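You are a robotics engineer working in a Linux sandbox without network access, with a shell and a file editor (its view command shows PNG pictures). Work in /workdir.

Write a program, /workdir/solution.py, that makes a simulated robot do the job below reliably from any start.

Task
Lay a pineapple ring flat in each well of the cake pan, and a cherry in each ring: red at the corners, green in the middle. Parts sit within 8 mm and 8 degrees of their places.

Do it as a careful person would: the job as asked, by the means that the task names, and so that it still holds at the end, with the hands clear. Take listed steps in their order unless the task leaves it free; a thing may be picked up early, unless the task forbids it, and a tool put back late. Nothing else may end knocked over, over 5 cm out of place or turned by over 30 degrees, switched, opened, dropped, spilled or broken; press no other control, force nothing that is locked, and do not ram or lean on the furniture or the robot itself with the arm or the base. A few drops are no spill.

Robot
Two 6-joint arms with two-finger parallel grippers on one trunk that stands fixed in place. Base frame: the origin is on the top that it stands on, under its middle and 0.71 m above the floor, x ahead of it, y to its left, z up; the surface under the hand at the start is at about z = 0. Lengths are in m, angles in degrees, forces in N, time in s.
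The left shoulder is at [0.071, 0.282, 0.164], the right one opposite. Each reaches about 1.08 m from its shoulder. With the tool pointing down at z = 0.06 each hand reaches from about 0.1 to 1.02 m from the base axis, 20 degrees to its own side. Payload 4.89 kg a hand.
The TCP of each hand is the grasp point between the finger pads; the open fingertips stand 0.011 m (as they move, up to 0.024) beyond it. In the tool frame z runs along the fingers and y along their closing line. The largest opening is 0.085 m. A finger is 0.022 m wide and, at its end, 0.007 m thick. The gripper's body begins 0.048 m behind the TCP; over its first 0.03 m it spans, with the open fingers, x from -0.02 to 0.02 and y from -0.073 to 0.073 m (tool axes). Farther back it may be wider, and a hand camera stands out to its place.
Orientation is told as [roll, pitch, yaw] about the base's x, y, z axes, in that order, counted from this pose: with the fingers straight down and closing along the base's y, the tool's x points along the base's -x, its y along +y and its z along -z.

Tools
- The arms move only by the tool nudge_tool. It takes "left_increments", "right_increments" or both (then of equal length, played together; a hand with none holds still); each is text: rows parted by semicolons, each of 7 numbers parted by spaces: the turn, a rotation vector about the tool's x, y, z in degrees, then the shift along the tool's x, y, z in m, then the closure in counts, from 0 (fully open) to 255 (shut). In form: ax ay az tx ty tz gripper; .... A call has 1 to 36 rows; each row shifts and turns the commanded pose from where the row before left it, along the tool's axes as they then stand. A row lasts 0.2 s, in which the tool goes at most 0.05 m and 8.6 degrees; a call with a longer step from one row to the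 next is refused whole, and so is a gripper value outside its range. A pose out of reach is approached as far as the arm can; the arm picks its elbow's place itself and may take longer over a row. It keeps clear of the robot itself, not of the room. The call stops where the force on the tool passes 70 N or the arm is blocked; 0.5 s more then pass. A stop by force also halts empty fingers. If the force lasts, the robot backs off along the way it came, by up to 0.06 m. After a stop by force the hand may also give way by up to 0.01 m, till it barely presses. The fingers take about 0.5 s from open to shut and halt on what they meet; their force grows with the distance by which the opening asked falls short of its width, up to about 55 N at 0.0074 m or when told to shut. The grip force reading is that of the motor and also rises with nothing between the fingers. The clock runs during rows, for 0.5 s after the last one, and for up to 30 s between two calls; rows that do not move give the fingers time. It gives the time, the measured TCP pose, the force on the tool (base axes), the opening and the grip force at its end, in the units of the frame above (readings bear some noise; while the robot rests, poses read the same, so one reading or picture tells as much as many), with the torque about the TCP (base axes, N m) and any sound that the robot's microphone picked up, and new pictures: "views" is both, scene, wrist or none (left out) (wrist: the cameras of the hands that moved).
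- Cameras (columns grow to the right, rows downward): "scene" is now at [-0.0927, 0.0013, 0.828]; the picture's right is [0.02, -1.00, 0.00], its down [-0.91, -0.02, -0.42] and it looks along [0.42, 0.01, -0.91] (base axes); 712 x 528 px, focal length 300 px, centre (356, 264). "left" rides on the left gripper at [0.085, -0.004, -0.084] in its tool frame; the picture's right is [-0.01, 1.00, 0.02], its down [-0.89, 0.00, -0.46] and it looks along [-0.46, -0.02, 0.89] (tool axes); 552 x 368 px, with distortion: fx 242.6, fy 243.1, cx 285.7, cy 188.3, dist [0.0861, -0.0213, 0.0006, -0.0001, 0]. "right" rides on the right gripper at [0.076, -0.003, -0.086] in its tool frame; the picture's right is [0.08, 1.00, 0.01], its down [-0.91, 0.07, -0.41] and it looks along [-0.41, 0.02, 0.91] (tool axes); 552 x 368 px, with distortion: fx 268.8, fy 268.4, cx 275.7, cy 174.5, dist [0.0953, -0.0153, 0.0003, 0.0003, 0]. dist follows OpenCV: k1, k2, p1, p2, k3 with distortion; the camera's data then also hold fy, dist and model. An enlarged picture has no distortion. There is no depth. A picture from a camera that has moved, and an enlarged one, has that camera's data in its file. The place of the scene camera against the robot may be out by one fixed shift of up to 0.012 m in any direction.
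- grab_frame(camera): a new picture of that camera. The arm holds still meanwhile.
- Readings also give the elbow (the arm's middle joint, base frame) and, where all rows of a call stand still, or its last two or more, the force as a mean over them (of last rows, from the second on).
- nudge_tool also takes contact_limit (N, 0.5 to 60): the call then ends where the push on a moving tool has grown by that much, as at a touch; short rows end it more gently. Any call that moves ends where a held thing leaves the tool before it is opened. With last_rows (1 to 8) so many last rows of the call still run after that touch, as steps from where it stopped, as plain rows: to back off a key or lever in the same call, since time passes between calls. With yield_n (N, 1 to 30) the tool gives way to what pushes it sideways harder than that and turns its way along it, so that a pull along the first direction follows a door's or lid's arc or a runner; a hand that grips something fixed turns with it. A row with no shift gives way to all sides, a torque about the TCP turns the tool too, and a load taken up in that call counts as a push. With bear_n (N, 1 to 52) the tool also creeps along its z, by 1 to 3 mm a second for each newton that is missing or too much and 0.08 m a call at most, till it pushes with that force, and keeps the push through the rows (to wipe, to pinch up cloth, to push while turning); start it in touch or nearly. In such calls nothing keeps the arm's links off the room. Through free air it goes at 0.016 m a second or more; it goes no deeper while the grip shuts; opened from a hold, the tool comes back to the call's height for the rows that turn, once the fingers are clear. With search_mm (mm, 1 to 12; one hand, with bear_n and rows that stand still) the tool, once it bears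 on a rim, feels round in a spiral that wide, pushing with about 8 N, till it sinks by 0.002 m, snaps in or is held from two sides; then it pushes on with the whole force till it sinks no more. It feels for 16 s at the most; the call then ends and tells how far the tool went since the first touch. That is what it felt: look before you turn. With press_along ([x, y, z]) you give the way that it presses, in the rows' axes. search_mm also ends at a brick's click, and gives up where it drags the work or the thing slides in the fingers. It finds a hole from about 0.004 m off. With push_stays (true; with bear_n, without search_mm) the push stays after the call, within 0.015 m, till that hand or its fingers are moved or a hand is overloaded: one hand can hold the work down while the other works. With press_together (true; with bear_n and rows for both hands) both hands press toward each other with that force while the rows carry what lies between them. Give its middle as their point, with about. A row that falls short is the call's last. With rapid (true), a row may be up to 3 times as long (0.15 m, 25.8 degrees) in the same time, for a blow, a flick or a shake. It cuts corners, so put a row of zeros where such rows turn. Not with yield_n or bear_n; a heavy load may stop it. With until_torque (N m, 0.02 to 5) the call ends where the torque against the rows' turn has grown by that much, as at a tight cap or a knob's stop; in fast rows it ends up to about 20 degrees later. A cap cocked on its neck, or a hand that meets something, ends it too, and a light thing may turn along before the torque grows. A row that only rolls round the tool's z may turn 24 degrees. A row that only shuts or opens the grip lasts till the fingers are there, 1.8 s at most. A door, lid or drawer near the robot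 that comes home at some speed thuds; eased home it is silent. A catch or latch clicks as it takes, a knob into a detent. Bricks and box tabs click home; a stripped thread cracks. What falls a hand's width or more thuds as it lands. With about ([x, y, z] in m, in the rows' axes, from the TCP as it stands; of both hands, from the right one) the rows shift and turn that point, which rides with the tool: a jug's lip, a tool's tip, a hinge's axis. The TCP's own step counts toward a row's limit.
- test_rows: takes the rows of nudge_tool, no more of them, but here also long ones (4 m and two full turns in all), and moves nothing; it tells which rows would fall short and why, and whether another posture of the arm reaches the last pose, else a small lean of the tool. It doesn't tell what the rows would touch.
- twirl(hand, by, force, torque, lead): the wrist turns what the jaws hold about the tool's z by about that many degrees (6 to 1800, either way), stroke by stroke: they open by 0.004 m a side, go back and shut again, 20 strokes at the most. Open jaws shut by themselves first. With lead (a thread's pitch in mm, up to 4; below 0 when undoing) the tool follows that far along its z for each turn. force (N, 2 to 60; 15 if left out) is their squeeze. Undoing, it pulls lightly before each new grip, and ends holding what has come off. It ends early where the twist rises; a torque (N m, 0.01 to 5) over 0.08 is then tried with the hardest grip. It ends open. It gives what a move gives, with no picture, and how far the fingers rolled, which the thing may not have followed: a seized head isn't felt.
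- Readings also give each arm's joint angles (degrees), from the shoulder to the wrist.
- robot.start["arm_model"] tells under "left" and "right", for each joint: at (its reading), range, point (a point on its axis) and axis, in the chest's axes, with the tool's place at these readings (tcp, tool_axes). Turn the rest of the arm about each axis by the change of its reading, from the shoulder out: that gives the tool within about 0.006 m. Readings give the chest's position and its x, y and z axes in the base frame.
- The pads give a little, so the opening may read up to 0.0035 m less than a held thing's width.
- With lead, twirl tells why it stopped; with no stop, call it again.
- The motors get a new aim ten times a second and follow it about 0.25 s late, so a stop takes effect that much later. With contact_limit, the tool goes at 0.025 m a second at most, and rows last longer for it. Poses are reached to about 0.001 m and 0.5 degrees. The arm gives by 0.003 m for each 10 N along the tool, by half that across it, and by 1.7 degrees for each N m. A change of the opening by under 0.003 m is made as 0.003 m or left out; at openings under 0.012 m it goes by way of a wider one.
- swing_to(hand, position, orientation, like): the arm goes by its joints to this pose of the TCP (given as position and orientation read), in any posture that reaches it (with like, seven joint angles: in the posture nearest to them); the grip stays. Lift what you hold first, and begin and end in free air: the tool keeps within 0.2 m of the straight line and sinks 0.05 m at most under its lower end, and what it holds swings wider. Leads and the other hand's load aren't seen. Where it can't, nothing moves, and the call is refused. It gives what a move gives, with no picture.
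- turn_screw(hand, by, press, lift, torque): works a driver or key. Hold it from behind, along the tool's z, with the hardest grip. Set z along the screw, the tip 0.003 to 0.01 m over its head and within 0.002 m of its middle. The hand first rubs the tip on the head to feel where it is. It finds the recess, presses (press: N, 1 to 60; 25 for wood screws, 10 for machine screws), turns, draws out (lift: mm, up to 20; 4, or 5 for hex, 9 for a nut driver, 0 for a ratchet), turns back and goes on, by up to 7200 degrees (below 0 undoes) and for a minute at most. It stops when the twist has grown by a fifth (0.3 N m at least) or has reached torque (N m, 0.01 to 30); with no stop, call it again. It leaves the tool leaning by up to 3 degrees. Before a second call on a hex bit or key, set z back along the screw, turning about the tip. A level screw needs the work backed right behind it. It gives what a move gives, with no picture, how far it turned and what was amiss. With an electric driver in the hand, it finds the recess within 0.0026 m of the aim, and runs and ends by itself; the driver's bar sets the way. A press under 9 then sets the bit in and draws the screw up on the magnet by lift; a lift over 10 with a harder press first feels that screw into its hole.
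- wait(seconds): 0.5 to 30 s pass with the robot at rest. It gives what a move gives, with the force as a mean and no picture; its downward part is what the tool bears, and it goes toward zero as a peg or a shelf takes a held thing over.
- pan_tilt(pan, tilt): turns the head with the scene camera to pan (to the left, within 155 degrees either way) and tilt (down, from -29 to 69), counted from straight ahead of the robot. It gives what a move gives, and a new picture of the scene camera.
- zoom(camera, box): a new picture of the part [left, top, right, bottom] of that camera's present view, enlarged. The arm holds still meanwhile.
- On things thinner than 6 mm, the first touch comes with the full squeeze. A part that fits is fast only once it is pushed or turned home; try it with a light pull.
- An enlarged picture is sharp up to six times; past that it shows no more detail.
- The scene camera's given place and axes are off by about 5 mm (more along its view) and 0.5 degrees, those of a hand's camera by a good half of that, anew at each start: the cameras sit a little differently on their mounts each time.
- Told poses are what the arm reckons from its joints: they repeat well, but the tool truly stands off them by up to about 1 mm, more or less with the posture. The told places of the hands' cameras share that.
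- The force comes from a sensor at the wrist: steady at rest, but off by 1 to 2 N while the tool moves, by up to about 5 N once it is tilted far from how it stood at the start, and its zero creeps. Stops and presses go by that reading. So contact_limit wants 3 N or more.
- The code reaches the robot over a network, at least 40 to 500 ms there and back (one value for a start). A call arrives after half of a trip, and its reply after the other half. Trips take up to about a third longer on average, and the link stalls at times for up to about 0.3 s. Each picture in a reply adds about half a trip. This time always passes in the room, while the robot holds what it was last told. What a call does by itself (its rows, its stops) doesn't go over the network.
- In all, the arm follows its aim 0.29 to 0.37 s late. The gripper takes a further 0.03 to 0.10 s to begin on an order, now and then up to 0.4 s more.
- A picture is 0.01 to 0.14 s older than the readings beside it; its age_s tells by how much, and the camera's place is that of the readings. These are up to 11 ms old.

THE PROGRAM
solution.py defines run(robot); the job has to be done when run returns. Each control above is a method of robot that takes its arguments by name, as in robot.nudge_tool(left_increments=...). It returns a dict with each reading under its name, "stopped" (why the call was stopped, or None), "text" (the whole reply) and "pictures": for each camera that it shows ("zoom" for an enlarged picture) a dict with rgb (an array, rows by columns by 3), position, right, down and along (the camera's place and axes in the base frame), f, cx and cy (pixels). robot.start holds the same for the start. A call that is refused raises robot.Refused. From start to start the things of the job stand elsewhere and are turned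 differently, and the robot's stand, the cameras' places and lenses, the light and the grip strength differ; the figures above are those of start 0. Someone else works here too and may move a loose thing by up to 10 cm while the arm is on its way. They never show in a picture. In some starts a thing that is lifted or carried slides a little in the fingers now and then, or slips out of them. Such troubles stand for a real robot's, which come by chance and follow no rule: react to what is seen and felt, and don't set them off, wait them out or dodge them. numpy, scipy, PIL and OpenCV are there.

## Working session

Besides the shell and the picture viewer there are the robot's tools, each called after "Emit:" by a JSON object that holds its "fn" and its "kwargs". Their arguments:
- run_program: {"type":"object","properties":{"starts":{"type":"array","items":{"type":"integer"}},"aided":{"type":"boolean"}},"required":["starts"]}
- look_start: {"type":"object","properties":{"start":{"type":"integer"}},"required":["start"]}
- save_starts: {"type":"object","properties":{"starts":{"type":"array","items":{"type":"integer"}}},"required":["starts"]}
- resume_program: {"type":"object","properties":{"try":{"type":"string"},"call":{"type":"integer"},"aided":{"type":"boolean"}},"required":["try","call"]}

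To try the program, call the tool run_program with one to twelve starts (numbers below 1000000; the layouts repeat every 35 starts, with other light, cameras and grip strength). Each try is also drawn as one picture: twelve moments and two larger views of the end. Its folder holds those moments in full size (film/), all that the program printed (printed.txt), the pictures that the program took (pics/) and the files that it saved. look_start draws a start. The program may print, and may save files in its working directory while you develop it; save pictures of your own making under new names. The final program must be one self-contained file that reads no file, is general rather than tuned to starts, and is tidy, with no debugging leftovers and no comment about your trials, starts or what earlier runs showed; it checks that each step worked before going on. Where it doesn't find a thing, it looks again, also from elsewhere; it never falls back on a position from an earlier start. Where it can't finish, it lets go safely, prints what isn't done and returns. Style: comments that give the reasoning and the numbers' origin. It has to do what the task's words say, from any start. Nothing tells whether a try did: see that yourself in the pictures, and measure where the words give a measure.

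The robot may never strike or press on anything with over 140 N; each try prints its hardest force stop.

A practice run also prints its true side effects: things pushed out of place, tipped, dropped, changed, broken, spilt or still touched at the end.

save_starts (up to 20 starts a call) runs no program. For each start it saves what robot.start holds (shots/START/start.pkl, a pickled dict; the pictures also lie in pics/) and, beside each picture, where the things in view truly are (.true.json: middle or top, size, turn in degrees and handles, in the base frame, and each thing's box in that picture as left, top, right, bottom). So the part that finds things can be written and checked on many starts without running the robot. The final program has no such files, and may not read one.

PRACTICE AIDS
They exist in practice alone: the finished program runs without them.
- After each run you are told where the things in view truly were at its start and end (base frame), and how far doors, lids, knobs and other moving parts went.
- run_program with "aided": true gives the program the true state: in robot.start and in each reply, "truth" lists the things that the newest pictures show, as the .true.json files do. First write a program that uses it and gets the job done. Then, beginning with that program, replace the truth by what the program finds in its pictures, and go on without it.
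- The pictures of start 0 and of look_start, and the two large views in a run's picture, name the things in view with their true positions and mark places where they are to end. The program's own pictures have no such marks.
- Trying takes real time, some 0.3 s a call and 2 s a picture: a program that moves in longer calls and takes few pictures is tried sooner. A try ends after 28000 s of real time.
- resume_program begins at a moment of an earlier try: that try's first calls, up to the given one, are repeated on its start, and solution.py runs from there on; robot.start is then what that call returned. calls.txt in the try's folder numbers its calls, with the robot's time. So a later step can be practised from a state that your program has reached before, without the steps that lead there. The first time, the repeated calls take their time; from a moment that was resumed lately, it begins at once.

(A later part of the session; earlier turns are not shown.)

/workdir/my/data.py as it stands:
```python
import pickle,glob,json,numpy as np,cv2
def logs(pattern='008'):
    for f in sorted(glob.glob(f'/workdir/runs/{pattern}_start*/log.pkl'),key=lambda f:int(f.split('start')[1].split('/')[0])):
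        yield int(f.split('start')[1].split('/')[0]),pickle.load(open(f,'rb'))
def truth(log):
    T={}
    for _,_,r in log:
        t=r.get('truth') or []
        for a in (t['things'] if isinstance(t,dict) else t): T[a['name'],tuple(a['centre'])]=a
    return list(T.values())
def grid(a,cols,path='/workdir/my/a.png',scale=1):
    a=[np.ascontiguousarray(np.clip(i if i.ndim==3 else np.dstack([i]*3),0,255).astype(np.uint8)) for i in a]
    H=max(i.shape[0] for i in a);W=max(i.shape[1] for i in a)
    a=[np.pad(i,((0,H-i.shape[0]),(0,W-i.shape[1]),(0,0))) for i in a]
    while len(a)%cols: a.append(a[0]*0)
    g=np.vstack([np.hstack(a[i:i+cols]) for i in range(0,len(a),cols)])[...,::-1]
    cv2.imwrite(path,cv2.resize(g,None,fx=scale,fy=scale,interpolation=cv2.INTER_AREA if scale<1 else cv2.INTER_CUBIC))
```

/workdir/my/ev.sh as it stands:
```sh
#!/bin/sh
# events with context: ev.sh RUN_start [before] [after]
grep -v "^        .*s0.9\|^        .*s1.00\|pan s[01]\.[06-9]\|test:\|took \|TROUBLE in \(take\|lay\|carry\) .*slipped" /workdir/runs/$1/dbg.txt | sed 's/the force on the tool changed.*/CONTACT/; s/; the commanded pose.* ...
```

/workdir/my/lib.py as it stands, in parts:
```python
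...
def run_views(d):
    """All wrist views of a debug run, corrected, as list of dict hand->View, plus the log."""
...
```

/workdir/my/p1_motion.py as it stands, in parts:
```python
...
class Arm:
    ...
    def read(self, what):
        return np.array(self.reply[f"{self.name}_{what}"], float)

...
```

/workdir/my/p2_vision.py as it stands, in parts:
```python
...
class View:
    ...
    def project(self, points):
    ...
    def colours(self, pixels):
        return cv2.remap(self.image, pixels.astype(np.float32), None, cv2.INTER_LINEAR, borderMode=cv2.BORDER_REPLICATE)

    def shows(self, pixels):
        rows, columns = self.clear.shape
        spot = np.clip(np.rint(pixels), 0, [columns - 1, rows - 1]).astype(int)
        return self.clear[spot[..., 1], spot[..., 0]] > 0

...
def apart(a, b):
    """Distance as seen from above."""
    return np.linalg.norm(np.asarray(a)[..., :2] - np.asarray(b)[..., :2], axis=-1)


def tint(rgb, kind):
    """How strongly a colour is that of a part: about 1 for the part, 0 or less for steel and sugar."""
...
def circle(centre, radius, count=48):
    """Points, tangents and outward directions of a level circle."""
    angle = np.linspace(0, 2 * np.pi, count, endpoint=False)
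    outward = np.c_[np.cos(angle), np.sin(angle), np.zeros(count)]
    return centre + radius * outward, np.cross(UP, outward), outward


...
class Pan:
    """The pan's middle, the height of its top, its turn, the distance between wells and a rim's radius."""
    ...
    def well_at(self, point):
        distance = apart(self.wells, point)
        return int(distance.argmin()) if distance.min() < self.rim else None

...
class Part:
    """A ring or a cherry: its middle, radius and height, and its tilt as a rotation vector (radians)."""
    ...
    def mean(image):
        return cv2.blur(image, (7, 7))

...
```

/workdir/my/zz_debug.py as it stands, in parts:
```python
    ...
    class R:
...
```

```bash
cd /workdir; my/ev.sh 017_start70 7 16 | head -75; grep "cal \|TROUBLE in cal" runs/017_start*/dbg.txt | cut -c1-170
```

```text
  48.9 cal right [-1.5, -1.1, -3.0, 4.0, -1.9, -1.7] pan [281.2, 27.5, 32.7] yaw97.4 pitch97.3 err [0.2, 0.5, 0.7]
  70.4 cal left [0.2, 0.5, 3.4, 2.0, -0.8, -0.0] pan [281.5, 26.9, 32.1] yaw97.4 pitch97.2 err [0.5, -0.1, 0.1]
  70.4 stock depth 30.4 pan [281.4, 27.2, 32.4] yaw97.4 pitch97.3 err [0.4, 0.2, 0.4] [0.562, 0.679, 0.559] 
  70.4 PLAN ring well 1 left take [0.393, 0.345, 0.073, -45.0, 0.0] lay [-45.0, 0.0] zmax 0.18 tests 11
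  90.2   seen pic 13 ring [392.6, 344.8, 9.8] r29.9 h13.1 tilt0.0 s0.94 err [0.6, -0.2, -0.2] ttilt 0
  92.3   seen pic 14 ring [392.0, 344.9, 9.8] r29.8 h13.1 tilt0.0 s0.91 err [0.0, -0.1, -0.2] ttilt 0
  96.4   STOP stopped in row 16 (left hand): CONTACT
  96.4   touch 3.1 F [-0.9  0.1  0.9] miss [-0.0, 0.1, 2.6] lean 0.0 depth 30.4
 103.8   grip 0.06 1.8 [-1.   0.2 -0.9] ['60.8:0.0', '60.1:0.1', '59.5:1.8']
 106.1   held pic 15 ring [392.1, 345.5, 57.4] r30.2 h13.0 tilt2.4 s0.68 err [0.1, 0.5, 0.4] ttilt 0 col 1.00 in hand [1.3, 0.3, 14.9] F 2.1
 113.1   held pic 16 ring [244.6, -74.8, 58.6] r30.2 h13.0 tilt1.2 s0.77 err [-0.4, 0.2, 0.6] ttilt 0 col 1.00 in hand [0.7, -0.3, 14.7] F 2.1
 113.1 TROUBLE in follow_pan pic 16 the pan is not where it was
 113.1 TROUBLE in lay pic 16 the pan is not where it was
 127.7   STOP stopped in row 30 (left hand): CONTACT
 127.7   touch 6.5 F [-0.3 -0.2  0.7] miss [0.8, 0.1, 0.2] lean 0.0 depth 29.3
 184.9 inspect pic 25
 184.9 stock depth 29.3 pan [305.6, 101.3, 32.4] yaw97.7 pitch97.3 err [-0.4, 0.3, 0.4] [0.562, 0.679, 0.559] 
 203.0 PLAN ring well 1 left take [0.395, 0.345, 0.072, -30.0, 0.0] lay [-30.0, 0.0] zmax 0.31 tests 21
 207.6   seen pic 26 ring [394.2, 344.0, 9.1] r30.0 h13.0 tilt0.0 s0.92 err [1.2, -1.0, -0.9] ttilt 0
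 209.6   seen pic 27 ring [394.6, 344.0, 9.1] r30.2 h13.0 tilt0.0 s0.85 err [1.6, -1.0, -0.9] ttilt 0
 213.6   STOP stopped in row 16 (left hand): CONTACT
 213.6   touch 3.2 F [-2.   0.5  1.2] miss [-0.2, -0.1, 0.9] lean 0.0 depth 29.3
 232.3   grip 0.0553 3.2 [-1.1  0.1 -0.1] ['60.1:0.2', '59.5:0.1', '58.8:0.1', '58.1:0.3', '57.5:0.1', '56.8:2.2', '56.1:1.8', '55.5:2.2', '54.8:3.2']
 234.6   held pic 28 ring [391.4, 341.3, 56.6] r29.8 h13.0 tilt2.7 s0.24 err [-2.6, -3.7, -10.4] ttilt 1 col 1.00 in hand [0.8, -3.8, 15.8] F 3.1
 239.2   held pic 29 ring [269.8, -0.8, 52.6] r29.8 h13.0 tilt6.6 s0.35 err [-1.2, 1.2, -9.4] ttilt 2 col 1.00 in hand [1.2, 0.9, 18.3] F 3.2
 241.0   held pic 30 ring [269.8, -2.4, 40.1] r29.8 h13.0 tilt6.4 s0.35 err [-1.2, -0.4, -9.9] ttilt 2 col 1.00 in hand [0.5, -0.6, 19.6] F 3.7
 244.3   touch None F [-0.8 -0.4 -0.3] miss [0.0, 0.1, 0.3] lean 0.0 depth 29.2
 244.3   settle miss [0.0, 0.1, 0.3]
 249.2   seen pic 31 ring [272.0, -3.4, 9.6] r29.8 h13.0 tilt0.0 s1.00 err [1.0, -0.4, -0.4] ttilt 0
 249.2   laid ring [272.0, -3.4, 9.6] r29.8 h13.0 tilt0.0 s1.00 err [1.0, -0.4, -0.4] ttilt 0 off 1.6 seat 1
 249.2 PLAN ring well 0 left take [0.309, 0.338, 0.072, -30.0, 10.0] lay [-30.0, 10.0] zmax 0.09 tests 24
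 253.1   seen pic 32 ring [309.1, 337.1, 8.9] r30.1 h13.0 tilt0.0 s0.96 err [1.1, -0.9, -1.1] ttilt 0
 255.2   seen pic 33 ring [308.9, 337.2, 8.9] r30.1 h13.0 tilt0.0 s0.93 err [0.9, -0.8, -1.1] ttilt 0
 259.2   STOP stopped in row 16 (left hand): CONTACT
 259.2   touch 2.9 F [-0.5  0.   1. ] miss [0.5, 0.4, 3.7] lean 10.0 depth 29.2
 270.2   grip 0.0587 2.9 [-0.9  0.2 -0.9] ['60.8:0.2', '60.1:0.1', '59.5:0.0', '58.8:0.7', '58.1:2.9']
 272.6   held pic 34 ring [308.6, 337.8, 57.6] r30.2 h13.0 tilt2.4 s0.77 err [0.6, -0.2, -0.4] ttilt 0 col 1.00 in hand [-2.3, 0.0, 15.0] F 3.4
 276.7   held pic 35 ring [366.5, 10.3, 56.6] r30.2 h13.0 tilt0.2 s0.80 err [0.5, -0.7, -0.4] ttilt 0 col 1.00 in hand [-2.4, 0.2, 15.3] F 3.3
 278.7   held pic 36 ring [368.0, 9.5, 43.1] r30.2 h13.0 tilt0.4 s0.81 err [1.0, -0.5, -0.9] ttilt 0 col 1.00 in hand [-3.1, 0.0, 15.8] F 3.2
 278.7      pan s0.59 pan [306.5, 100.4, 32.4] yaw97.4 pitch97.3 err [0.5, -0.6, 0.4]
 281.9   touch None F [-0.8  0.1  0.2] miss [0.5, 0.2, -0.0] lean 10.0 depth 29.3
 283.4   settle miss [-0.2, -0.1, 0.2]
 288.4   seen pic 37 ring [367.0, 10.3, 9.6] r29.8 h13.0 tilt0.0 s1.00 err [1.0, -0.7, -0.4] ttilt 0
 288.4   laid ring [367.0, 10.3, 9.6] r29.8 h13.0 tilt0.0 s1.00 err [1.0, -0.7, -0.4] ttilt 0 off 0.4 seat 0
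 288.4 PLAN ring well 3 left take [0.225, 0.331, 0.071, -30.0, 20.0] lay [-30.0, 20.0] zmax 0.09 tests 27
 292.3   seen pic 38 ring [225.7, 329.5, 7.4] r30.4 h13.0 tilt0.0 s0.96 err [0.7, -0.5, -2.6] ttilt 0
 294.3   seen pic 39 ring [225.5, 329.4, 7.4] r30.6 h13.0 tilt0.0 s0.96 err [0.5, -0.6, -2.6] ttilt 0
 297.9   STOP stopped in row 14 (left hand): CONTACT
 297.9   touch 3.4 F [-0.7  0.4  0.5] miss [0.4, 0.4, 5.4] lean 20.0 depth 29.3
 309.0   grip 0.0595 2.7 [-1.6  0.1 -1.1] ['61.5:0.0', '60.8:0.2', '60.1:0.1', '59.5:0.1', '58.8:2.7']
 311.4   held pic 40 ring [225.5, 329.0, 55.3] r30.4 h13.0 tilt1.3 s0.79 err [0.5, -1.0, -1.7] ttilt 0 col 1.00 in hand [-6.0, -0.3, 17.7] F 2.7
 315.1   held pic 41 ring [258.2, 93.6, 56.0] r30.4 h13.0 tilt1.2 s0.80 err [1.2, -0.4, -1.0] ttilt 0 col 1.00 in hand [-6.0, -0.0, 17.0] F 2.8
 316.9   held pic 42 ring [258.2, 93.1, 43.5] r30.4 h13.0 tilt0.9 s0.85 err [1.2, -0.9, -1.5] ttilt 0 col 1.00 in hand [-6.0, -0.2, 16.9] F 2.7
 320.2   touch None F [-1.7  0.4 -0.9] miss [-0.4, -0.6, 0.2] lean 20.0 depth 29.2
 324.8   settle miss [0.6, 0.5, 0.0]
 329.7   seen pic 43 ring [258.3, 94.4, 9.6] r29.6 h13.0 tilt0.0 s1.00 err [1.3, -0.6, -0.4] ttilt 0
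 329.7   laid ring [258.3, 94.4, 9.6] r29.6 h13.0 tilt0.0 s1.00 err [1.3, -0.6, -0.4] ttilt 0 off 1.0 seat 3
 329.7 PLAN ring well 2 left take [0.385, 0.44, 0.072, -60.0, 10.0] lay [-60.0, 10.0] zmax 0.09 tests 30
 333.6   seen pic 44 ring [383.8, 438.2, 9.2] r30.0 h13.0 tilt0.0 s1.00 err [0.8, -0.8, -0.8] ttilt 0
 335.7   seen pic 45 ring [383.6, 438.1, 9.2] r30.0 h13.0 tilt0.0 s0.95 err [0.6, -0.9, -0.8] ttilt 0
 339.4   STOP stopped in row 15 (left hand): CONTACT
 339.4   touch 2.9 F [-1.2  0.   0.9] miss [0.3, 1.3, 3.2] lean 10.0 depth 29.2
 346.7   grip 0.06 2.7 [-1.4  0.  -1.1] ['60.5:0.0', '59.8:1.5', '59.1:2.7']
 349.0   held pic 46 ring [382.3, 437.8, 56.8] r30.0 h13.0 tilt0.5 s0.89 err [0.3, -0.2, -1.2] ttilt 0 col 1.00 in hand [-2.1, 0.0, 15.6] F 3.0
 353.3   held pic 47 ring [353.0, 108.0, 57.5] r30.0 h13.0 tilt2.5 s0.78 err [0.0, -0.0, 0.5] ttilt 0 col 1.00 in hand [-1.3, -0.4, 14.3] F 2.9
 355.1   held pic 48 ring [355.6, 107.1, 43.6] r30.0 h13.0 tilt1.5 s0.79 err [-0.4, 0.1, -0.4] ttilt 0 col 1.00 in hand [-1.8, -0.1, 15.1] F 3.3
 358.1   touch None F [-1.3  0.9 -0.5] miss [0.4, 0.4, -0.1] lean 10.0 depth 29.3
 362.7   settle miss [0.3, 0.4, -0.2]
 367.4   seen pic 49 ring [355.3, 107.5, 9.6] r29.7 h13.0 tilt0.0 s1.00 err [0.3, -0.5, -0.4] ttilt 0
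 367.4   laid ring [355.3, 107.5, 9.6] r29.7 h13.0 tilt0.0 s1.00 err [0.3, -0.5, -0.4] ttilt 0 off 0.8 seat 2
 367.4 PLAN ring well 4 left take [0.301, 0.432, 0.073, -30.0, 10.0] lay [-30.0, 10.0] zmax 0.09 tests 33
 371.3   seen pic 50 ring [300.5, 430.8, 9.5] r29.9 h13.0 tilt0.0 s1.00 err [0.5, -0.2, -0.5] ttilt 0
 373.4   seen pic 51 ring [300.1, 430.9, 9.5] r29.9 h13.0 tilt0.0 s1.00 err [0.1, -0.1, -0.5] ttilt 0
 377.4   STOP stopped in row 16 (left hand): CONTACT
 377.4   touch 3.2 F [-1.4 -0.1  0.8] miss [0.4, 0.1, 3.7] lean 10.0 depth 29.3
runs/017_start25/dbg.txt:  50.4 cal right [1.5, -0.9, -4.8, 4.3, -0.3, -0.3] pan [359.2, -115.3, 29.8] yaw10.2 pitch93.2 err [0.2, 0.7, 0.8]
runs/017_start25/dbg.txt:  75.1 cal left [-1.2, 0.5, -0.8, 1.7, 1.1, 0.0] pan [358.4, -115.6, 29.6] yaw10.0 pitch93.0 err [-0.6, 0.4, 0.6]
runs/017_start3/dbg.txt:  55.9 cal right [-3.8, 2.2, 3.9, 9.6, 2.0, 0.4] pan [242.3, -15.4, 19.2] yaw18.9 pitch94.3 err [-0.7, 0.6, -0.8]
runs/017_start3/dbg.txt:  82.0 TROUBLE in calibrate_camera pic 12 the left camera's pictures of the pan do not agree
runs/017_start3/dbg.txt: 144.2 cal right [-3.4, 2.5, 4.3, 8.7, 3.5, 1.1] pan [242.3, -15.6, 19.7] yaw19.0 pitch93.9 err [-0.7, 0.4, -0.3]
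runs/017_start3/dbg.txt: 170.2 cal left [0.2, -2.8, -3.0, 2.5, -2.9, -1.2] pan [243.5, -16.7, 20.6] yaw18.7 pitch93.8 err [0.5, -0.7, 0.6]
runs/017_start7/dbg.txt:  53.4 cal right [0.9, -0.8, 2.7, 2.7, -0.5, -0.1] pan [301.1, 1.4, 29.7] yaw174.9 pitch103.8 err [0.1, 0.4, -0.3]
runs/017_start7/dbg.txt:  78.1 cal left [-0.0, -3.1, 6.8, 1.9, 4.1, 1.2] pan [300.9, 1.8, 28.2] yaw175.3 pitch104.3 err [-0.1, 0.8, -1.8]
runs/017_start70/dbg.txt:  48.9 cal right [-1.5, -1.1, -3.0, 4.0, -1.9, -1.7] pan [281.2, 27.5, 32.7] yaw97.4 pitch97.3 err [0.2, 0.5, 0.7]
runs/017_start70/dbg.txt:  70.4 cal left [0.2, 0.5, 3.4, 2.0, -0.8, -0.0] pan [281.5, 26.9, 32.1] yaw97.4 pitch97.2 err [0.5, -0.1, 0.1]
runs/017_start9/dbg.txt:  49.2 cal right [1.7, 0.9, 9.8, 0.5, -4.3, -0.8] pan [368.2, -2.5, 29.1] yaw86.4 pitch104.9 err [0.2, 0.5, 1.1]
runs/017_start9/dbg.txt:  71.3 cal left [-3.0, -2.4, -2.0, 8.2, 0.0, -2.3] pan [367.8, -2.7, 27.6] yaw86.4 pitch106.2 err [-0.2, 0.3, -0.4]
```

```bash
cd /workdir/my; cat >> lib.py <<'EOF'
import re,sys
def crop(v,p,r=45,k=3,im=None):
    c=np.clip(np.rint(v.project(np.array(p,float))),0,[551,367]).astype(int); im=np.pad(v.picture['rgb'] if im is None else im,((r,r),(r,r),(0,0)))
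    return cv2.resize(im[c[1]:c[1]+2*r,c[0]:c[0]+2*r],None,fx=k,fy=k,interpolation=cv2.INTER_CUBIC)
def lines(d): return open(f'/workdir/runs/{d}/dbg.txt').read().split('\n')
def label(im,t): cv2.putText(im,str(t),(3,14),0,.45,(255,255,255),1); return im
EOF
cat > t11.py <<'EOF'
from lib import *
out=[]
for d in ('017_start70','017_start3'):
    D,get=run_views(d); L=lines(d)
    I=[int(re.search(r'pic (\d+)',l).group(1)) for l in L if 'inspect pic' in l]
    J=[int(re.search(r'pic (\d+)',l).group(1)) for l in L if 'did not come' in l]
    for i in list(range(I[-1]-3,I[-1]+1))[::2]+J[:1]:
        v=get(i)
        for t in D['log'][i]['truth']:
            if 'ring' in t['name']:
                p=np.array(t['centre'])+[0,0,.003]; c=Part('red',[*p,.0104,.019])
                P=np.concatenate([circle(p,.0104*s,16)[0] for s in (.3,.55,.7)]); col=v.colours(v.project(P)[None])[0]
                out.append(label(crop(v,p,26,3),'%.2f %.2f'%(np.median(tint(col,'red')),np.median(tint(col,'green')))))
grid(out,8)
EOF
python3 t11.py; grep -A9 "inspect pic" ../runs/017_start3/dbg.txt | tail -42 | grep -v "ring .*seat [0-9]" | cut -c1-150
```

```text
        green [228.9, 27.8, 2.5] r10.0 h17.1 tilt0.0 s0.00 err [0.9, -2.2, -0.5] ttilt 0 seat 3 
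        green [257.7, -61.2, 2.5] r10.0 h17.1 tilt0.0 s0.00 err [1.7, -1.2, -0.5] ttilt 7 seat 2 
        red [346.4, -31.3, 9.1] r11.1 h17.1 tilt0.0 s0.77 err [-0.6, -0.3, 6.1] ttilt 0 seat None 
--
1864.2 inspect pic 208 
        green [257.6, -61.1, 2.5] r10.0 h17.1 tilt0.0 s0.00 err [1.6, -1.1, -0.5] ttilt 7 seat 2 
        green [228.9, 27.8, 2.5] r10.0 h17.1 tilt0.0 s0.00 err [0.9, -2.2, -0.5] ttilt 0 seat 3 
        red [169.0, -90.7, 7.9] r11.4 h17.1 tilt0.0 s0.73 err [2.0, 0.3, 4.9] ttilt 0 seat 0 
--
1925.8 inspect pic 217 
        green [257.7, -61.4, 2.5] r10.0 h17.1 tilt0.0 s0.00 err [1.7, -1.4, -0.5] ttilt 7 seat 2 
        green [228.9, 27.7, 2.5] r10.0 h17.1 tilt0.0 s0.00 err [0.9, -2.3, -0.5] ttilt 0 seat 3 
        red [169.1, -90.5, 8.5] r11.2 h17.1 tilt0.0 s0.94 err [2.1, 0.5, 5.5] ttilt 0 seat 0 
--
1963.4 inspect pic 221 
        green [257.6, -61.0, 2.5] r10.0 h17.1 tilt0.0 s0.00 err [1.6, -1.0, -0.5] ttilt 7 seat 2 
        green [229.0, 27.9, 2.5] r10.0 h17.1 tilt0.0 s0.00 err [1.0, -2.1, -0.5] ttilt 0 seat 3 
        red [168.6, -91.5, 6.1] r11.5 h17.1 tilt0.0 s0.80 err [1.6, -0.5, 3.1] ttilt 0 seat 0 
```

View /workdir/my/a.png

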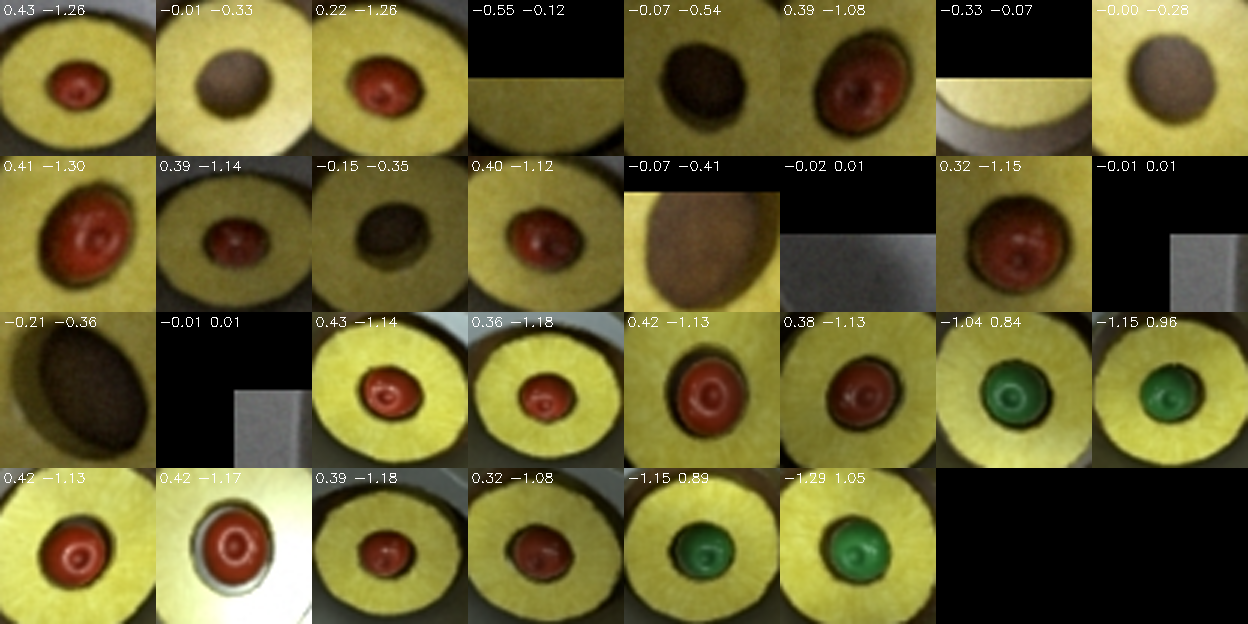

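```bash
cd /workdir/my; ls ../shots | wc -l; ls ../shots/5 ../shots/5/pics; cat > t12.py <<'EOF'
from lib import *
def chroma(v,P):
    px=v.project(P); ok=v.shows(px)
    if ok.mean()<.9: return None
    c=np.log(np.median(v.colours(px[None])[0],0)+10); return np.array([c[0]-c[1],c[1]-c[2]])
for d in sorted(glob.glob('../runs/01[67]_*')):
    d=d.split('/')[-1]
    if d in('016_start70','016_start3','016_start9','016_start25','016_start7'): continue
    D,get=run_views(d); S={}
    for i in list(range(5,13))+list(range(13,len(D['log']),3)):
        for h in D['log'][i]['pictures']:
            v=get(i,h); T=D['log'][i]['truth']
            if v.position[2]>.3: continue
            ch=[np.array(t['centre']) for t in T if 'cherry' in t['name']]; rg=[np.array(t['centre']) for t in T if 'ring' in t['name']]
            pan=[t for t in T if 'pan' in t['name']]
            pan=Pan([*pan[0]['centre'][:2],pan[0]['foot_top_z'][1],pan[0]['yaw'],*D['pan'][4:]]) if pan else None
            def add(k,P):
                c=chroma(v,P)
                if c is not None: S.setdefault((h,k),[]).append(c)
            for t in T:
                p=np.array(t['centre'])
                if np.linalg.norm((v.position-p)[:2])>v.position[2]: continue
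                inw=pan is not None and pan.well_at(p) is not None and p[2]<pan.top-.01
                if t['name']=='red cherry': add('redH' if inw else 'red',circle(p+[0,0,.001],.005,16)[0])
                if 'ring' in t['name'] and inw and all(apart(c,p)>.03 for c in ch): add('hole',circle(p+[0,0,.004],.005,16)[0])
            if pan and i<13:
                for w in pan.wells: add('sugar',circle(w-[0,0,.028],.005,16)[0])
                for k in (0,2): add('pan',circle(pan.wells[k:k+4].mean(0),.008,16)[0])
    for h in ('left','right'):
        print(d[4:],h[0],' | '.join('%s %d rg %.2f..%.2f gb %.2f t %.2f..%.2f'%(k,len(a),*np.percentile(a[:,0],[5,95]),np.median(a[:,1]),*np.percentile(a[:,0]-.8*np.maximum(a[:,1],0),[5,95])) for k in ('red','redH','hole','sugar') if (h,k) in S for a in [np.array(S[h,k])]),'pan',np.median(S[h,'pan'],0))
EOF
python3 t12.py
```

```text
42
../shots/5:
pics
start.pkl

../shots/5/pics:
000_left.json
000_left.png
000_left.true.json
000_right.json
000_right.png
000_right.true.json
000_scene.json
000_scene.png
000_scene.true.json
start0 l red 4 rg 1.37..1.45 gb -0.17 t 1.37..1.45 | redH 8 rg 0.89..1.31 gb -0.11 t 0.89..1.31 | hole 9 rg 0.26..0.48 gb 0.51 t -0.14..0.20 | sugar 23 rg 0.36..0.50 gb 0.32 t 0.09..0.22 pan [ 0.02 -0.06]
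start0 r red 11 rg 0.66..1.16 gb -0.05 t 0.65..1.16 | redH 1 rg 1.00..1.00 gb -0.01 t 1.00..1.00 | hole 7 rg 0.31..0.42 gb 0.54 t -0.18..0.10 | sugar 21 rg 0.27..0.42 gb 0.42 t -0.04..0.11 pan [-0.05 -0.02]
start19 l hole 5 rg 0.36..0.51 gb 0.86 t -0.24..0.22 | sugar 23 rg 0.22..0.55 gb 0.58 t -0.02..0.20 pan [ 0.01 -0.06]
start19 r red 10 rg 1.03..1.28 gb -0.03 t 1.01..1.28 | redH 7 rg 1.26..1.51 gb -0.02 t 1.25..1.50 | hole 8 rg 0.27..0.48 gb 0.67 t -0.35..0.15 | sugar 20 rg 0.31..0.50 gb 0.62 t -0.15..0.12 pan [-0.04 -0.06]
start2 l hole 1 rg 0.43..0.43 gb 0.94 t -0.33..-0.33 | sugar 24 rg 0.36..0.52 gb 0.47 t -0.04..0.16 pan [0.13 0.01]
start2 r red 11 rg 0.80..1.29 gb 0.24 t 0.71..1.09 | redH 7 rg 1.07..1.25 gb 0.35 t 0.79..0.97 | hole 13 rg 0.28..0.48 gb 0.92 t -0.47..0.13 | sugar 24 rg 0.32..0.50 gb 0.54 t -0.16..0.11 pan [ 0.04 -0.03]
start25 l redH 10 rg 1.01..1.31 gb -0.02 t 0.98..1.29 | hole 9 rg 0.24..0.48 gb 0.64 t -0.26..0.13 | sugar 24 rg 0.09..0.50 gb 0.45 t -0.01..0.15 pan [ 0.02 -0.04]
start25 r red 15 rg 1.16..1.34 gb 0.12 t 1.06..1.26 | redH 6 rg 0.99..1.34 gb 0.13 t 0.92..1.22 | hole 7 rg 0.27..0.47 gb 0.95 t -0.36..0.07 | sugar 24 rg 0.18..0.50 gb 0.54 t -0.06..0.13 pan [ 0.05 -0.  ]
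start3 l redH 63 rg 0.56..0.98 gb 0.45 t 0.38..0.55 | hole 14 rg 0.14..0.35 gb 0.77 t -0.45..-0.09 | sugar 23 rg -0.03..0.29 gb 0.67 t -0.33..-0.08 pan [-0.08  0.02]
start3 r red 12 rg 1.02..1.25 gb 0.47 t 0.70..0.85 | redH 12 rg 0.98..1.34 gb 0.52 t 0.70..0.84 | hole 8 rg 0.33..0.45 gb 0.98 t -0.61..-0.03 | sugar 24 rg 0.14..0.49 gb 0.78 t -0.30..0.07 pan [0.04 0.01]
start7 l redH 4 rg 1.25..1.52 gb -0.25 t 1.25..1.52 | hole 1 rg 0.58..0.58 gb 0.86 t -0.11..-0.11 | sugar 20 rg 0.52..0.62 gb 0.52 t 0.09..0.20 pan [0.02 0.01]
start7 r red 11 rg 0.91..1.29 gb -0.10 t 0.91..1.29 | redH 2 rg 1.46..1.53 gb -0.17 t 1.46..1.53 | hole 5 rg 0.35..0.49 gb 0.65 t -0.20..0.10 | sugar 19 rg 0.37..0.51 gb 0.55 t -0.08..0.07 pan [-0.06 -0.03]
start70 l redH 3 rg 1.01..1.04 gb 0.54 t 0.58..0.61 | hole 14 rg 0.14..0.40 gb 0.56 t -0.43..0.06 | sugar 22 rg 0.28..0.42 gb 0.59 t -0.27..0.03 pan [0.06 0.02]
start70 r red 11 rg 0.63..1.01 gb 0.43 t 0.29..0.66 | redH 47 rg 0.75..1.03 gb 0.59 t 0.30..0.53 | hole 54 rg 0.20..0.37 gb 0.46 t -0.36..0.02 | sugar 20 rg 0.26..0.35 gb 0.63 t -0.31..-0.03 pan [-0.    0.01]
start9 l redH 4 rg 1.06..1.27 gb -0.01 t 1.02..1.26 | hole 12 rg 0.43..0.55 gb 0.63 t -0.15..0.15 | sugar 24 rg 0.41..0.56 gb 0.44 t 0.04..0.17 pan [0.06 0.09]
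start9 r red 7 rg 1.10..1.37 gb 0.03 t 1.04..1.36 | redH 11 rg 1.07..1.36 gb 0.08 t 0.96..1.32 | hole 12 rg 0.05..0.52 gb 0.72 t -0.29..0.06 | sugar 23 rg 0.38..0.53 gb 0.54 t -0.09..0.08 pan [0.04 0.12]
```

```bash
cd /workdir/my; cat > sum.py <<'EOF'
import re,sys,glob
for f in sorted(glob.glob(f'/workdir/runs/{sys.argv[1]}_*/dbg.txt')):
    L=open(f).read().split('\n'); o=[];R=[]
    for k,l in enumerate(L):
        if 'PLAN' in l: m='-'; lean=re.search(r'lay \[.*?, (\d+)',l).group(1)
        if 'settle' in l: m=re.search(r'\[(.*?), (.*?),',l).expand(r'\1,\2')
        if 'laid red' in l or 'laid green' in l: o.append('%s°(L%s %s)'%((re.search(r'ttilt (\d+)',l) or [0,'?'])[1],lean,m))
        if 'laid ring' in l: R.append(re.search(r'off ([\d.]+)',l).group(1))
    print(f.split('/')[-2],'rings',' '.join(R),'|',' '.join(o),'|',L[-2][:40])
EOF
python3 sum.py 017; ./ev.sh 017_start25 6 3 | grep -B8 -A14 "left the tool" | head -50;  grep -h "left the tool" -B1 -A1 ../runs/017_start9/dbg.txt | cut -c1-170
```

```text
017_start25 rings 2.8 2.2 2.7 0.7 0.7 2.7 | 0°(L0 0.4,0.3) 0°(L0 -0.3,0.3) 0°(L0 0.1,0.1) 0°(L0 0.6,0.5) 12°(L0 -0.1,-0.0) 0°(L0 -0.3,-0.1) |  726.1 cpu 73 wall 797 pics 101
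017_start3 rings 0.5 1.4 1.2 0.2 0.4 0.9 | 0°(L10 0.5,0.3) 0°(L20 0.4,0.2) 0°(L20 -0.0,0.2) 0°(L0 -0.6,0.2) 0°(L20 0.3,0.0) 7°(L30 0.4,0.3) | 1971.9 cpu 471 wall 2174 pics 222
017_start7 rings 0.8 0.9 3.3 0.6 1.2 4.0 | 0°(L0 0.9,0.1) 0°(L0 -0.2,0.7) 0°(L10 0.1,0.2) 0°(L20 0.2,-0.3) 0°(L10 0.1,-0.1) 0°(L0 0.0,-0.1) |  676.8 cpu 43 wall 739 pics 89
017_start70 rings 1.6 0.4 1.0 0.8 2.0 0.8 |  | 1704.8 cpu 542 wall 2015 pics 222
017_start9 rings 0.5 1.1 1.4 2.1 0.7 1.3 | 0°(L0 0.1,0.0) 0°(L0 0.2,-0.3) 0°(L0 0.5,-0.4) 0°(L0 -0.4,0.2) 0°(L0 0.3,-0.0) 0°(L10 0.0,0.6) |  746.4 cpu 81 wall 786 pics 102
```

```bash
cd /workdir/my; grep -h "see_load" -B8 -A40 ../runs/017_start25/dbg.txt | grep -v "seat [0-9]\|pan s\|STOP.*force" | cut -c1-170 | head -42;  grep -h "see_load" -B6 -A1 ../runs/017_start9/dbg.txt | cut -c1-200; grep -h "laid ring" -B7 ../runs/017_start7/dbg.txt | grep -v "pan s\|seen\|settle" | cut -c1-170 | tail -13
```

```text
 431.3 PLAN red well 0 right take [0.548, -0.355, 0.078, -15.0, 0.0] lay [-15.0, 0.0] zmax 0.09 tests 36
 435.4   seen pic 61 red [547.8, -354.5, 11.8] r9.4 h19.2 tilt0.0 s1.00 err [0.8, 0.5, -0.2] ttilt 0
 437.4   seen pic 62 red [548.1, -354.6, 11.8] r9.5 h19.2 tilt0.0 s1.00 err [1.1, 0.4, -0.2] ttilt 0
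 442.1   touch 2.7 F [-0.2 -0.1  1.7] miss [0.2, -0.3, 2.5] lean 0.0 depth 27.0
 447.9   grip 0.0195 0.6 [-0.4 -0.7  0.2] ['20.4:0.1', '20.1:0.6']
 450.4 TROUBLE in see_load pic 63 a red cherry slipped out
 450.4 TROUBLE in take pic 63 a red cherry slipped out
 507.6 inspect pic 72 
 507.6 stock depth 27.0 pan [358.2, -115.6, 29.7] yaw10.0 pitch93.1 err [-0.8, 0.4, 0.7] [0.715, 0.757, 0.496] 
        red [547.9, -353.4, 12.7] r9.3 h17.6 tilt0.0 s1.00 err [54.9, 41.6, 0.7] ttilt 0 seat None 
        red [493.7, -394.4, 12.7] r9.3 h17.6 tilt0.0 s1.00 err [0.7, 0.6, 0.7] ttilt 0 seat None 
        green [473.2, -363.0, 12.4] r9.4 h17.6 tilt0.0 s1.00 err [0.2, 0.0, 0.4] ttilt 0 seat None 
        green [605.8, -314.5, 12.9] r9.4 h17.6 tilt0.0 s0.93 err [132.8, 48.5, 0.9] ttilt 0 seat None
 528.0 PLAN red well 0 right take [0.548, -0.353, 0.08, -15.0, 0.0] lay [-15.0, 0.0] zmax 0.36 tests 44
 533.4   seen pic 73 red [547.8, -353.6, 12.7] r9.4 h17.6 tilt0.0 s1.00 err [-0.2, 0.4, 0.7] ttilt 0
 535.4   seen pic 74 red [547.8, -353.6, 12.7] r9.5 h17.6 tilt0.0 s1.00 err [-0.2, 0.4, 0.7] ttilt 0
 540.1   touch 2.8 F [ 0.4 -0.9  1.2] miss [-0.5, 0.2, 2.0] lean 0.0 depth 27.0
 550.0   grip 0.0191 1.2 [-0.4 -0.2  0.6] ['20.4:0.0', '20.1:0.1', '19.7:0.3', '19.4:1.2']
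 552.5   held pic 75 red [549.1, -354.0, 57.8] r10.4 h17.6 tilt0.0 s1.00 err [1.1, -1.0, -0.2] ttilt 1 col 1.00 in hand [-1.7, -0.1, 20.3] F 1.1
 552.5   took red [547.7, -353.6, 11.6] r9.4 h17.6 tilt0.0 s0.00 err [-0.3, -0.6, -46.4] ttilt 1 in hand [0.3, -0.0, 20.3]
 557.1   held pic 76 red [276.5, -178.3, 53.3] r10.4 h17.6 tilt0.0 s1.00 err [1.5, -0.3, -0.7] ttilt 1 col 1.00 in hand [-1.6, 0.1, 20.3] F 0.7
 557.1   seen pic 76 ring [277.9, -179.0, 8.7] r28.5 h12.0 tilt0.0 s1.00 err [0.9, -0.0, -0.3] ttilt 0
 559.4   held pic 77 red [277.2, -178.0, 32.9] r10.8 h17.6 tilt0.0 s0.80 err [1.2, 0.0, -0.1] ttilt 1 col 1.00 in hand [-1.0, 0.3, 20.3] F 0.7
 559.4   seen pic 77 ring [277.7, -178.9, 8.7] r28.5 h12.0 tilt0.0 s1.00 err [0.7, 0.1, -0.3] ttilt 0
 562.9   touch None F [-0.6 -1.   0.1] miss [0.1, 0.1, 0.2] lean 0.0 depth 27.0
 562.9   settle miss [0.1, 0.1, 0.2]
 195.7   seen pic 26 ring [177.7, 343.6, 3.0] r33.4 h13.1 tilt0.0 s0.84 err [-3.3, 1.6, -3.0] ttilt 0
 202.2   STOP stopped in row 29 (right hand): the force on the tool changed by as much as was asked; the commanded pose now lies on the row's line, as far along as the tool got
 202.2   touch -0.0 F [ 0.1 -0.6  1.2] miss [1.9, -1.3, 4.4] lean 0.0 depth 28.5
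 213.9   grip 0.0647 2.2 [0. 0. 0.] ['67.2:0.0', '66.5:0.0', '65.8:0.0', '65.2:0.0', '64.5:2.2']
 214.9   held pic 27 ring [178.4, 343.4, 4.9] r33.4 h12.6 tilt0.1 s0.74 err [-2.6, 1.4, -2.1] ttilt 0 col 1.00 in hand [0.5, -0.2, 15.7] F 2.3
 214.9   took ring [177.9, 343.7, 6.3] r33.4 h12.6 tilt0.0 s0.00 err [-3.1, 1.7, -0.7] ttilt 0 in hand [-0.0, -0.0, 14.3]
 219.9 TROUBLE in see_load pic 28 a pineapple ring slipped out
 219.9 TROUBLE in lay pic 28 a pineapple ring slipped out
 224.1   laid ring [299.0, -50.9, 5.8] r32.0 h13.3 tilt0.0 s1.00 err [0.0, 0.1, -0.2] ttilt 0 off 3.3 seat 3
--
 269.6   held pic 35 ring [410.7, 43.9, 40.7] r31.4 h13.1 tilt6.3 s0.91 err [-0.3, 0.9, 4.7] ttilt 3 col 0.88 in hand [-6.9, 0.1, 16.1] F 5.1
 273.2   touch None F [-0.8  0.   0.2] miss [-0.5, 0.3, -0.4] lean 40.0 depth 29.8
 284.6   laid ring [409.4, 44.0, 5.8] r31.9 h13.3 tilt0.0 s0.85 err [-0.6, -0.0, -0.2] ttilt 0 off 0.6 seat 0
--
 322.1   held pic 41 ring [201.2, 63.2, 41.7] r32.3 h13.2 tilt1.7 s0.69 err [-0.8, 1.2, 0.7] ttilt 0 col 1.00 in hand [-1.5, 0.5, 12.8] F 3.0
 325.5   touch None F [-0.4  0.1  0. ] miss [0.1, -0.1, 0.4] lean 10.0 depth 29.7
 331.0   laid ring [202.2, 62.7, 5.9] r31.9 h13.2 tilt0.0 s0.98 err [0.2, 0.7, -0.1] ttilt 0 off 1.2 seat 4
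--
 365.0   held pic 47 ring [302.6, 55.9, 45.8] r31.8 h13.1 tilt7.3 s0.51 err [-3.4, 3.9, 5.8] ttilt 0 col 1.00 in hand [2.3, 2.3, 6.7] F 4.1
 368.8   touch None F [ 0.3 -0.1  0.4] miss [-0.3, 0.4, -0.4] lean 0.0 depth 29.7
 379.9   laid ring [308.8, 51.2, 5.9] r32.0 h13.2 tilt0.0 s0.96 err [0.8, 0.2, -0.1] ttilt 0 off 4.0 seat 2
```

```bash
cd /workdir/my; grep -h "see_load" -B22 -A22 ../runs/017_start9/dbg.txt | grep -v "pan s" | cut -c1-210; grep -n "" ../runs/017_start9/calls.txt | awk -F'[ :]+' '$0 ~ /21[3-9]\./' | cut -c1-250 | head
```

```text
 145.2   STOP stopped in row 15 (left hand): the force on the tool changed by as much as was asked; the commanded pose now lies on the row's line, as far along as the tool got
 145.2   touch -0.0 F [-0.3 -0.4  1.1] miss [-0.4, -0.1, 4.0] lean 10.0 depth 28.6
 156.7   grip 0.0647 3.4 [-0.4 -0.2 -1. ] ['66.5:0.0', '65.8:0.0', '65.2:0.0', '64.5:1.3', '63.8:3.4']
 159.1   held pic 21 ring [272.1, 313.5, 52.5] r33.1 h12.7 tilt1.1 s0.83 err [1.1, -0.5, -0.5] ttilt 0 col 1.00 in hand [-3.1, -0.1, 14.5] F 3.5
 159.1   took ring [272.1, 314.0, 6.3] r33.1 h12.7 tilt0.0 s0.00 err [1.1, -0.0, -46.7] ttilt 0 in hand [-2.6, -0.0, 14.1]
 166.1   held pic 22 ring [308.3, -105.4, 53.2] r33.1 h12.7 tilt0.7 s0.74 err [0.3, -0.4, 0.2] ttilt 0 col 1.00 in hand [-2.8, -0.3, 14.1] F 3.4
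 168.0   held pic 23 ring [306.8, -104.5, 39.7] r33.1 h12.7 tilt0.4 s0.77 err [0.8, -0.5, -0.3] ttilt 0 col 1.00 in hand [-2.9, -0.5, 13.8] F 3.7
 171.3   touch None F [-0.2  0.1  0.5] miss [0.3, -0.8, 0.4] lean 10.0 depth 28.5
 176.1   settle miss [0.3, 0.1, 0.3]
 181.0   seen pic 24 ring [308.5, -104.4, 6.2] r32.5 h12.7 tilt0.0 s1.00 err [0.5, -0.4, 0.2] ttilt 0
 181.0   laid ring [308.5, -104.4, 6.2] r32.5 h12.7 tilt0.0 s1.00 err [0.5, -0.4, 0.2] ttilt 0 off 1.1 seat 1
 186.2 PLAN ring well 2 right take [0.182, 0.343, 0.065, 165.0, 0.0] lay [105.0, 0.0] zmax 0.31 tests 18
 194.4   seen pic 25 ring [178.0, 343.8, 3.0] r33.4 h13.1 tilt0.0 s0.93 err [-3.0, 1.8, -3.0] ttilt 0
 195.7   seen pic 26 ring [177.7, 343.6, 3.0] r33.4 h13.1 tilt0.0 s0.84 err [-3.3, 1.6, -3.0] ttilt 0
 202.2   STOP stopped in row 29 (right hand): the force on the tool changed by as much as was asked; the commanded pose now lies on the row's line, as far along as the tool got
 202.2   touch -0.0 F [ 0.1 -0.6  1.2] miss [1.9, -1.3, 4.4] lean 0.0 depth 28.5
 213.9   grip 0.0647 2.2 [0. 0. 0.] ['67.2:0.0', '66.5:0.0', '65.8:0.0', '65.2:0.0', '64.5:2.2']
 214.9   held pic 27 ring [178.4, 343.4, 4.9] r33.4 h12.6 tilt0.1 s0.74 err [-2.6, 1.4, -2.1] ttilt 0 col 1.00 in hand [0.5, -0.2, 15.7] F 2.3
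 214.9   took ring [177.9, 343.7, 6.3] r33.4 h12.6 tilt0.0 s0.00 err [-3.1, 1.7, -0.7] ttilt 0 in hand [-0.0, -0.0, 14.3]
 219.9 TROUBLE in see_load pic 28 a pineapple ring slipped out
 219.9 TROUBLE in lay pic 28 a pineapple ring slipped out
 276.7 inspect pic 37 
        ring [447.3, -197.1, 7.9] r32.3 h12.6 tilt0.0 s1.00 err [-0.7, -0.1, 1.9] ttilt 0 seat 0 
        ring [341.1, -190.3, 7.4] r32.3 h12.6 tilt0.0 s0.98 err [-0.9, -0.3, 1.4] ttilt 0 seat 1
 276.7 stock depth 28.4 pan [400.2, -91.5, 28.4] yaw87.9 pitch105.6 err [-0.8, -0.5, 0.4] [0.586, 0.727, 0.625] 
        ring [447.3, -197.1, 7.9] r32.3 h12.6 tilt0.0 s1.00 err [-0.7, -0.1, 1.9] ttilt 0 seat 0 
        ring [341.1, -190.3, 7.4] r32.3 h12.6 tilt0.0 s0.98 err [-0.9, -0.3, 1.4] ttilt 0 seat 1 
        ring [263.0, 167.0, 1.7] r31.8 h12.6 tilt0.0 s0.86 err [1.0, -0.0, -0.3] ttilt 0 seat None 
        ring [391.4, 377.4, 8.5] r32.1 h12.6 tilt0.0 s0.98 err [0.4, -0.6, 2.5] ttilt 0 seat None 
        ring [301.0, 406.0, 8.1] r32.2 h12.6 tilt0.0 s0.93 err [1.0, -0.0, 2.1] ttilt 0 seat None 
        ring [210.3, 434.3, 5.7] r32.4 h12.6 tilt0.0 s0.95 err [1.3, -0.7, -0.3] ttilt 0 seat None 
        red [343.5, -309.0, 11.6] r10.6 h18.5 tilt0.0 s1.00 err [1.5, -0.0, 1.6] ttilt 0 seat None 
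        red [405.9, -329.9, 11.6] r10.6 h18.5 tilt0.0 s0.97 err [0.9, 0.1, 1.6] ttilt 0 seat None 
        red [338.4, -343.9, 11.3] r10.6 h18.5 tilt0.0 s0.94 err [1.4, 0.1, 1.3] ttilt 0 seat None 
        red [366.0, -373.4, 11.1] r10.6 h18.5 tilt0.0 s0.96 err [1.0, 0.6, 1.1] ttilt 0 seat None 
        green [286.9, -280.9, 12.1] r10.9 h18.5 tilt0.0 s1.00 err [1.9, 0.1, 2.1] ttilt 0 seat None 
        green [251.6, -307.1, 11.6] r11.0 h18.5 tilt0.0 s0.95 err [0.6, -0.1, 1.6] ttilt 0 seat None
 276.7 PLAN ring well 2 left take [0.263, 0.167, 0.064, 0.0, 0.0] lay [0.0, 0.0] zmax 0.08 tests 26
 296.8   seen pic 38 ring [262.5, 167.2, 1.7] r32.8 h12.6 tilt0.0 s0.94 err [0.5, 0.2, -0.3] ttilt 0
 298.9   seen pic 39 ring [262.6, 167.3, 1.7] r32.8 h12.6 tilt0.0 s0.75 err [0.6, 0.3, -0.3] ttilt 0
 303.1   STOP stopped in row 17 (left hand): the force on the tool changed by as much as was asked; the commanded pose now lies on the row's line, as far along as the tool got
78:78 213.9 s nudge_tool
79:79 214.9 s nudge_tool
80:80 215.2 s test_rows
81:81 219.9 s nudge_tool
```

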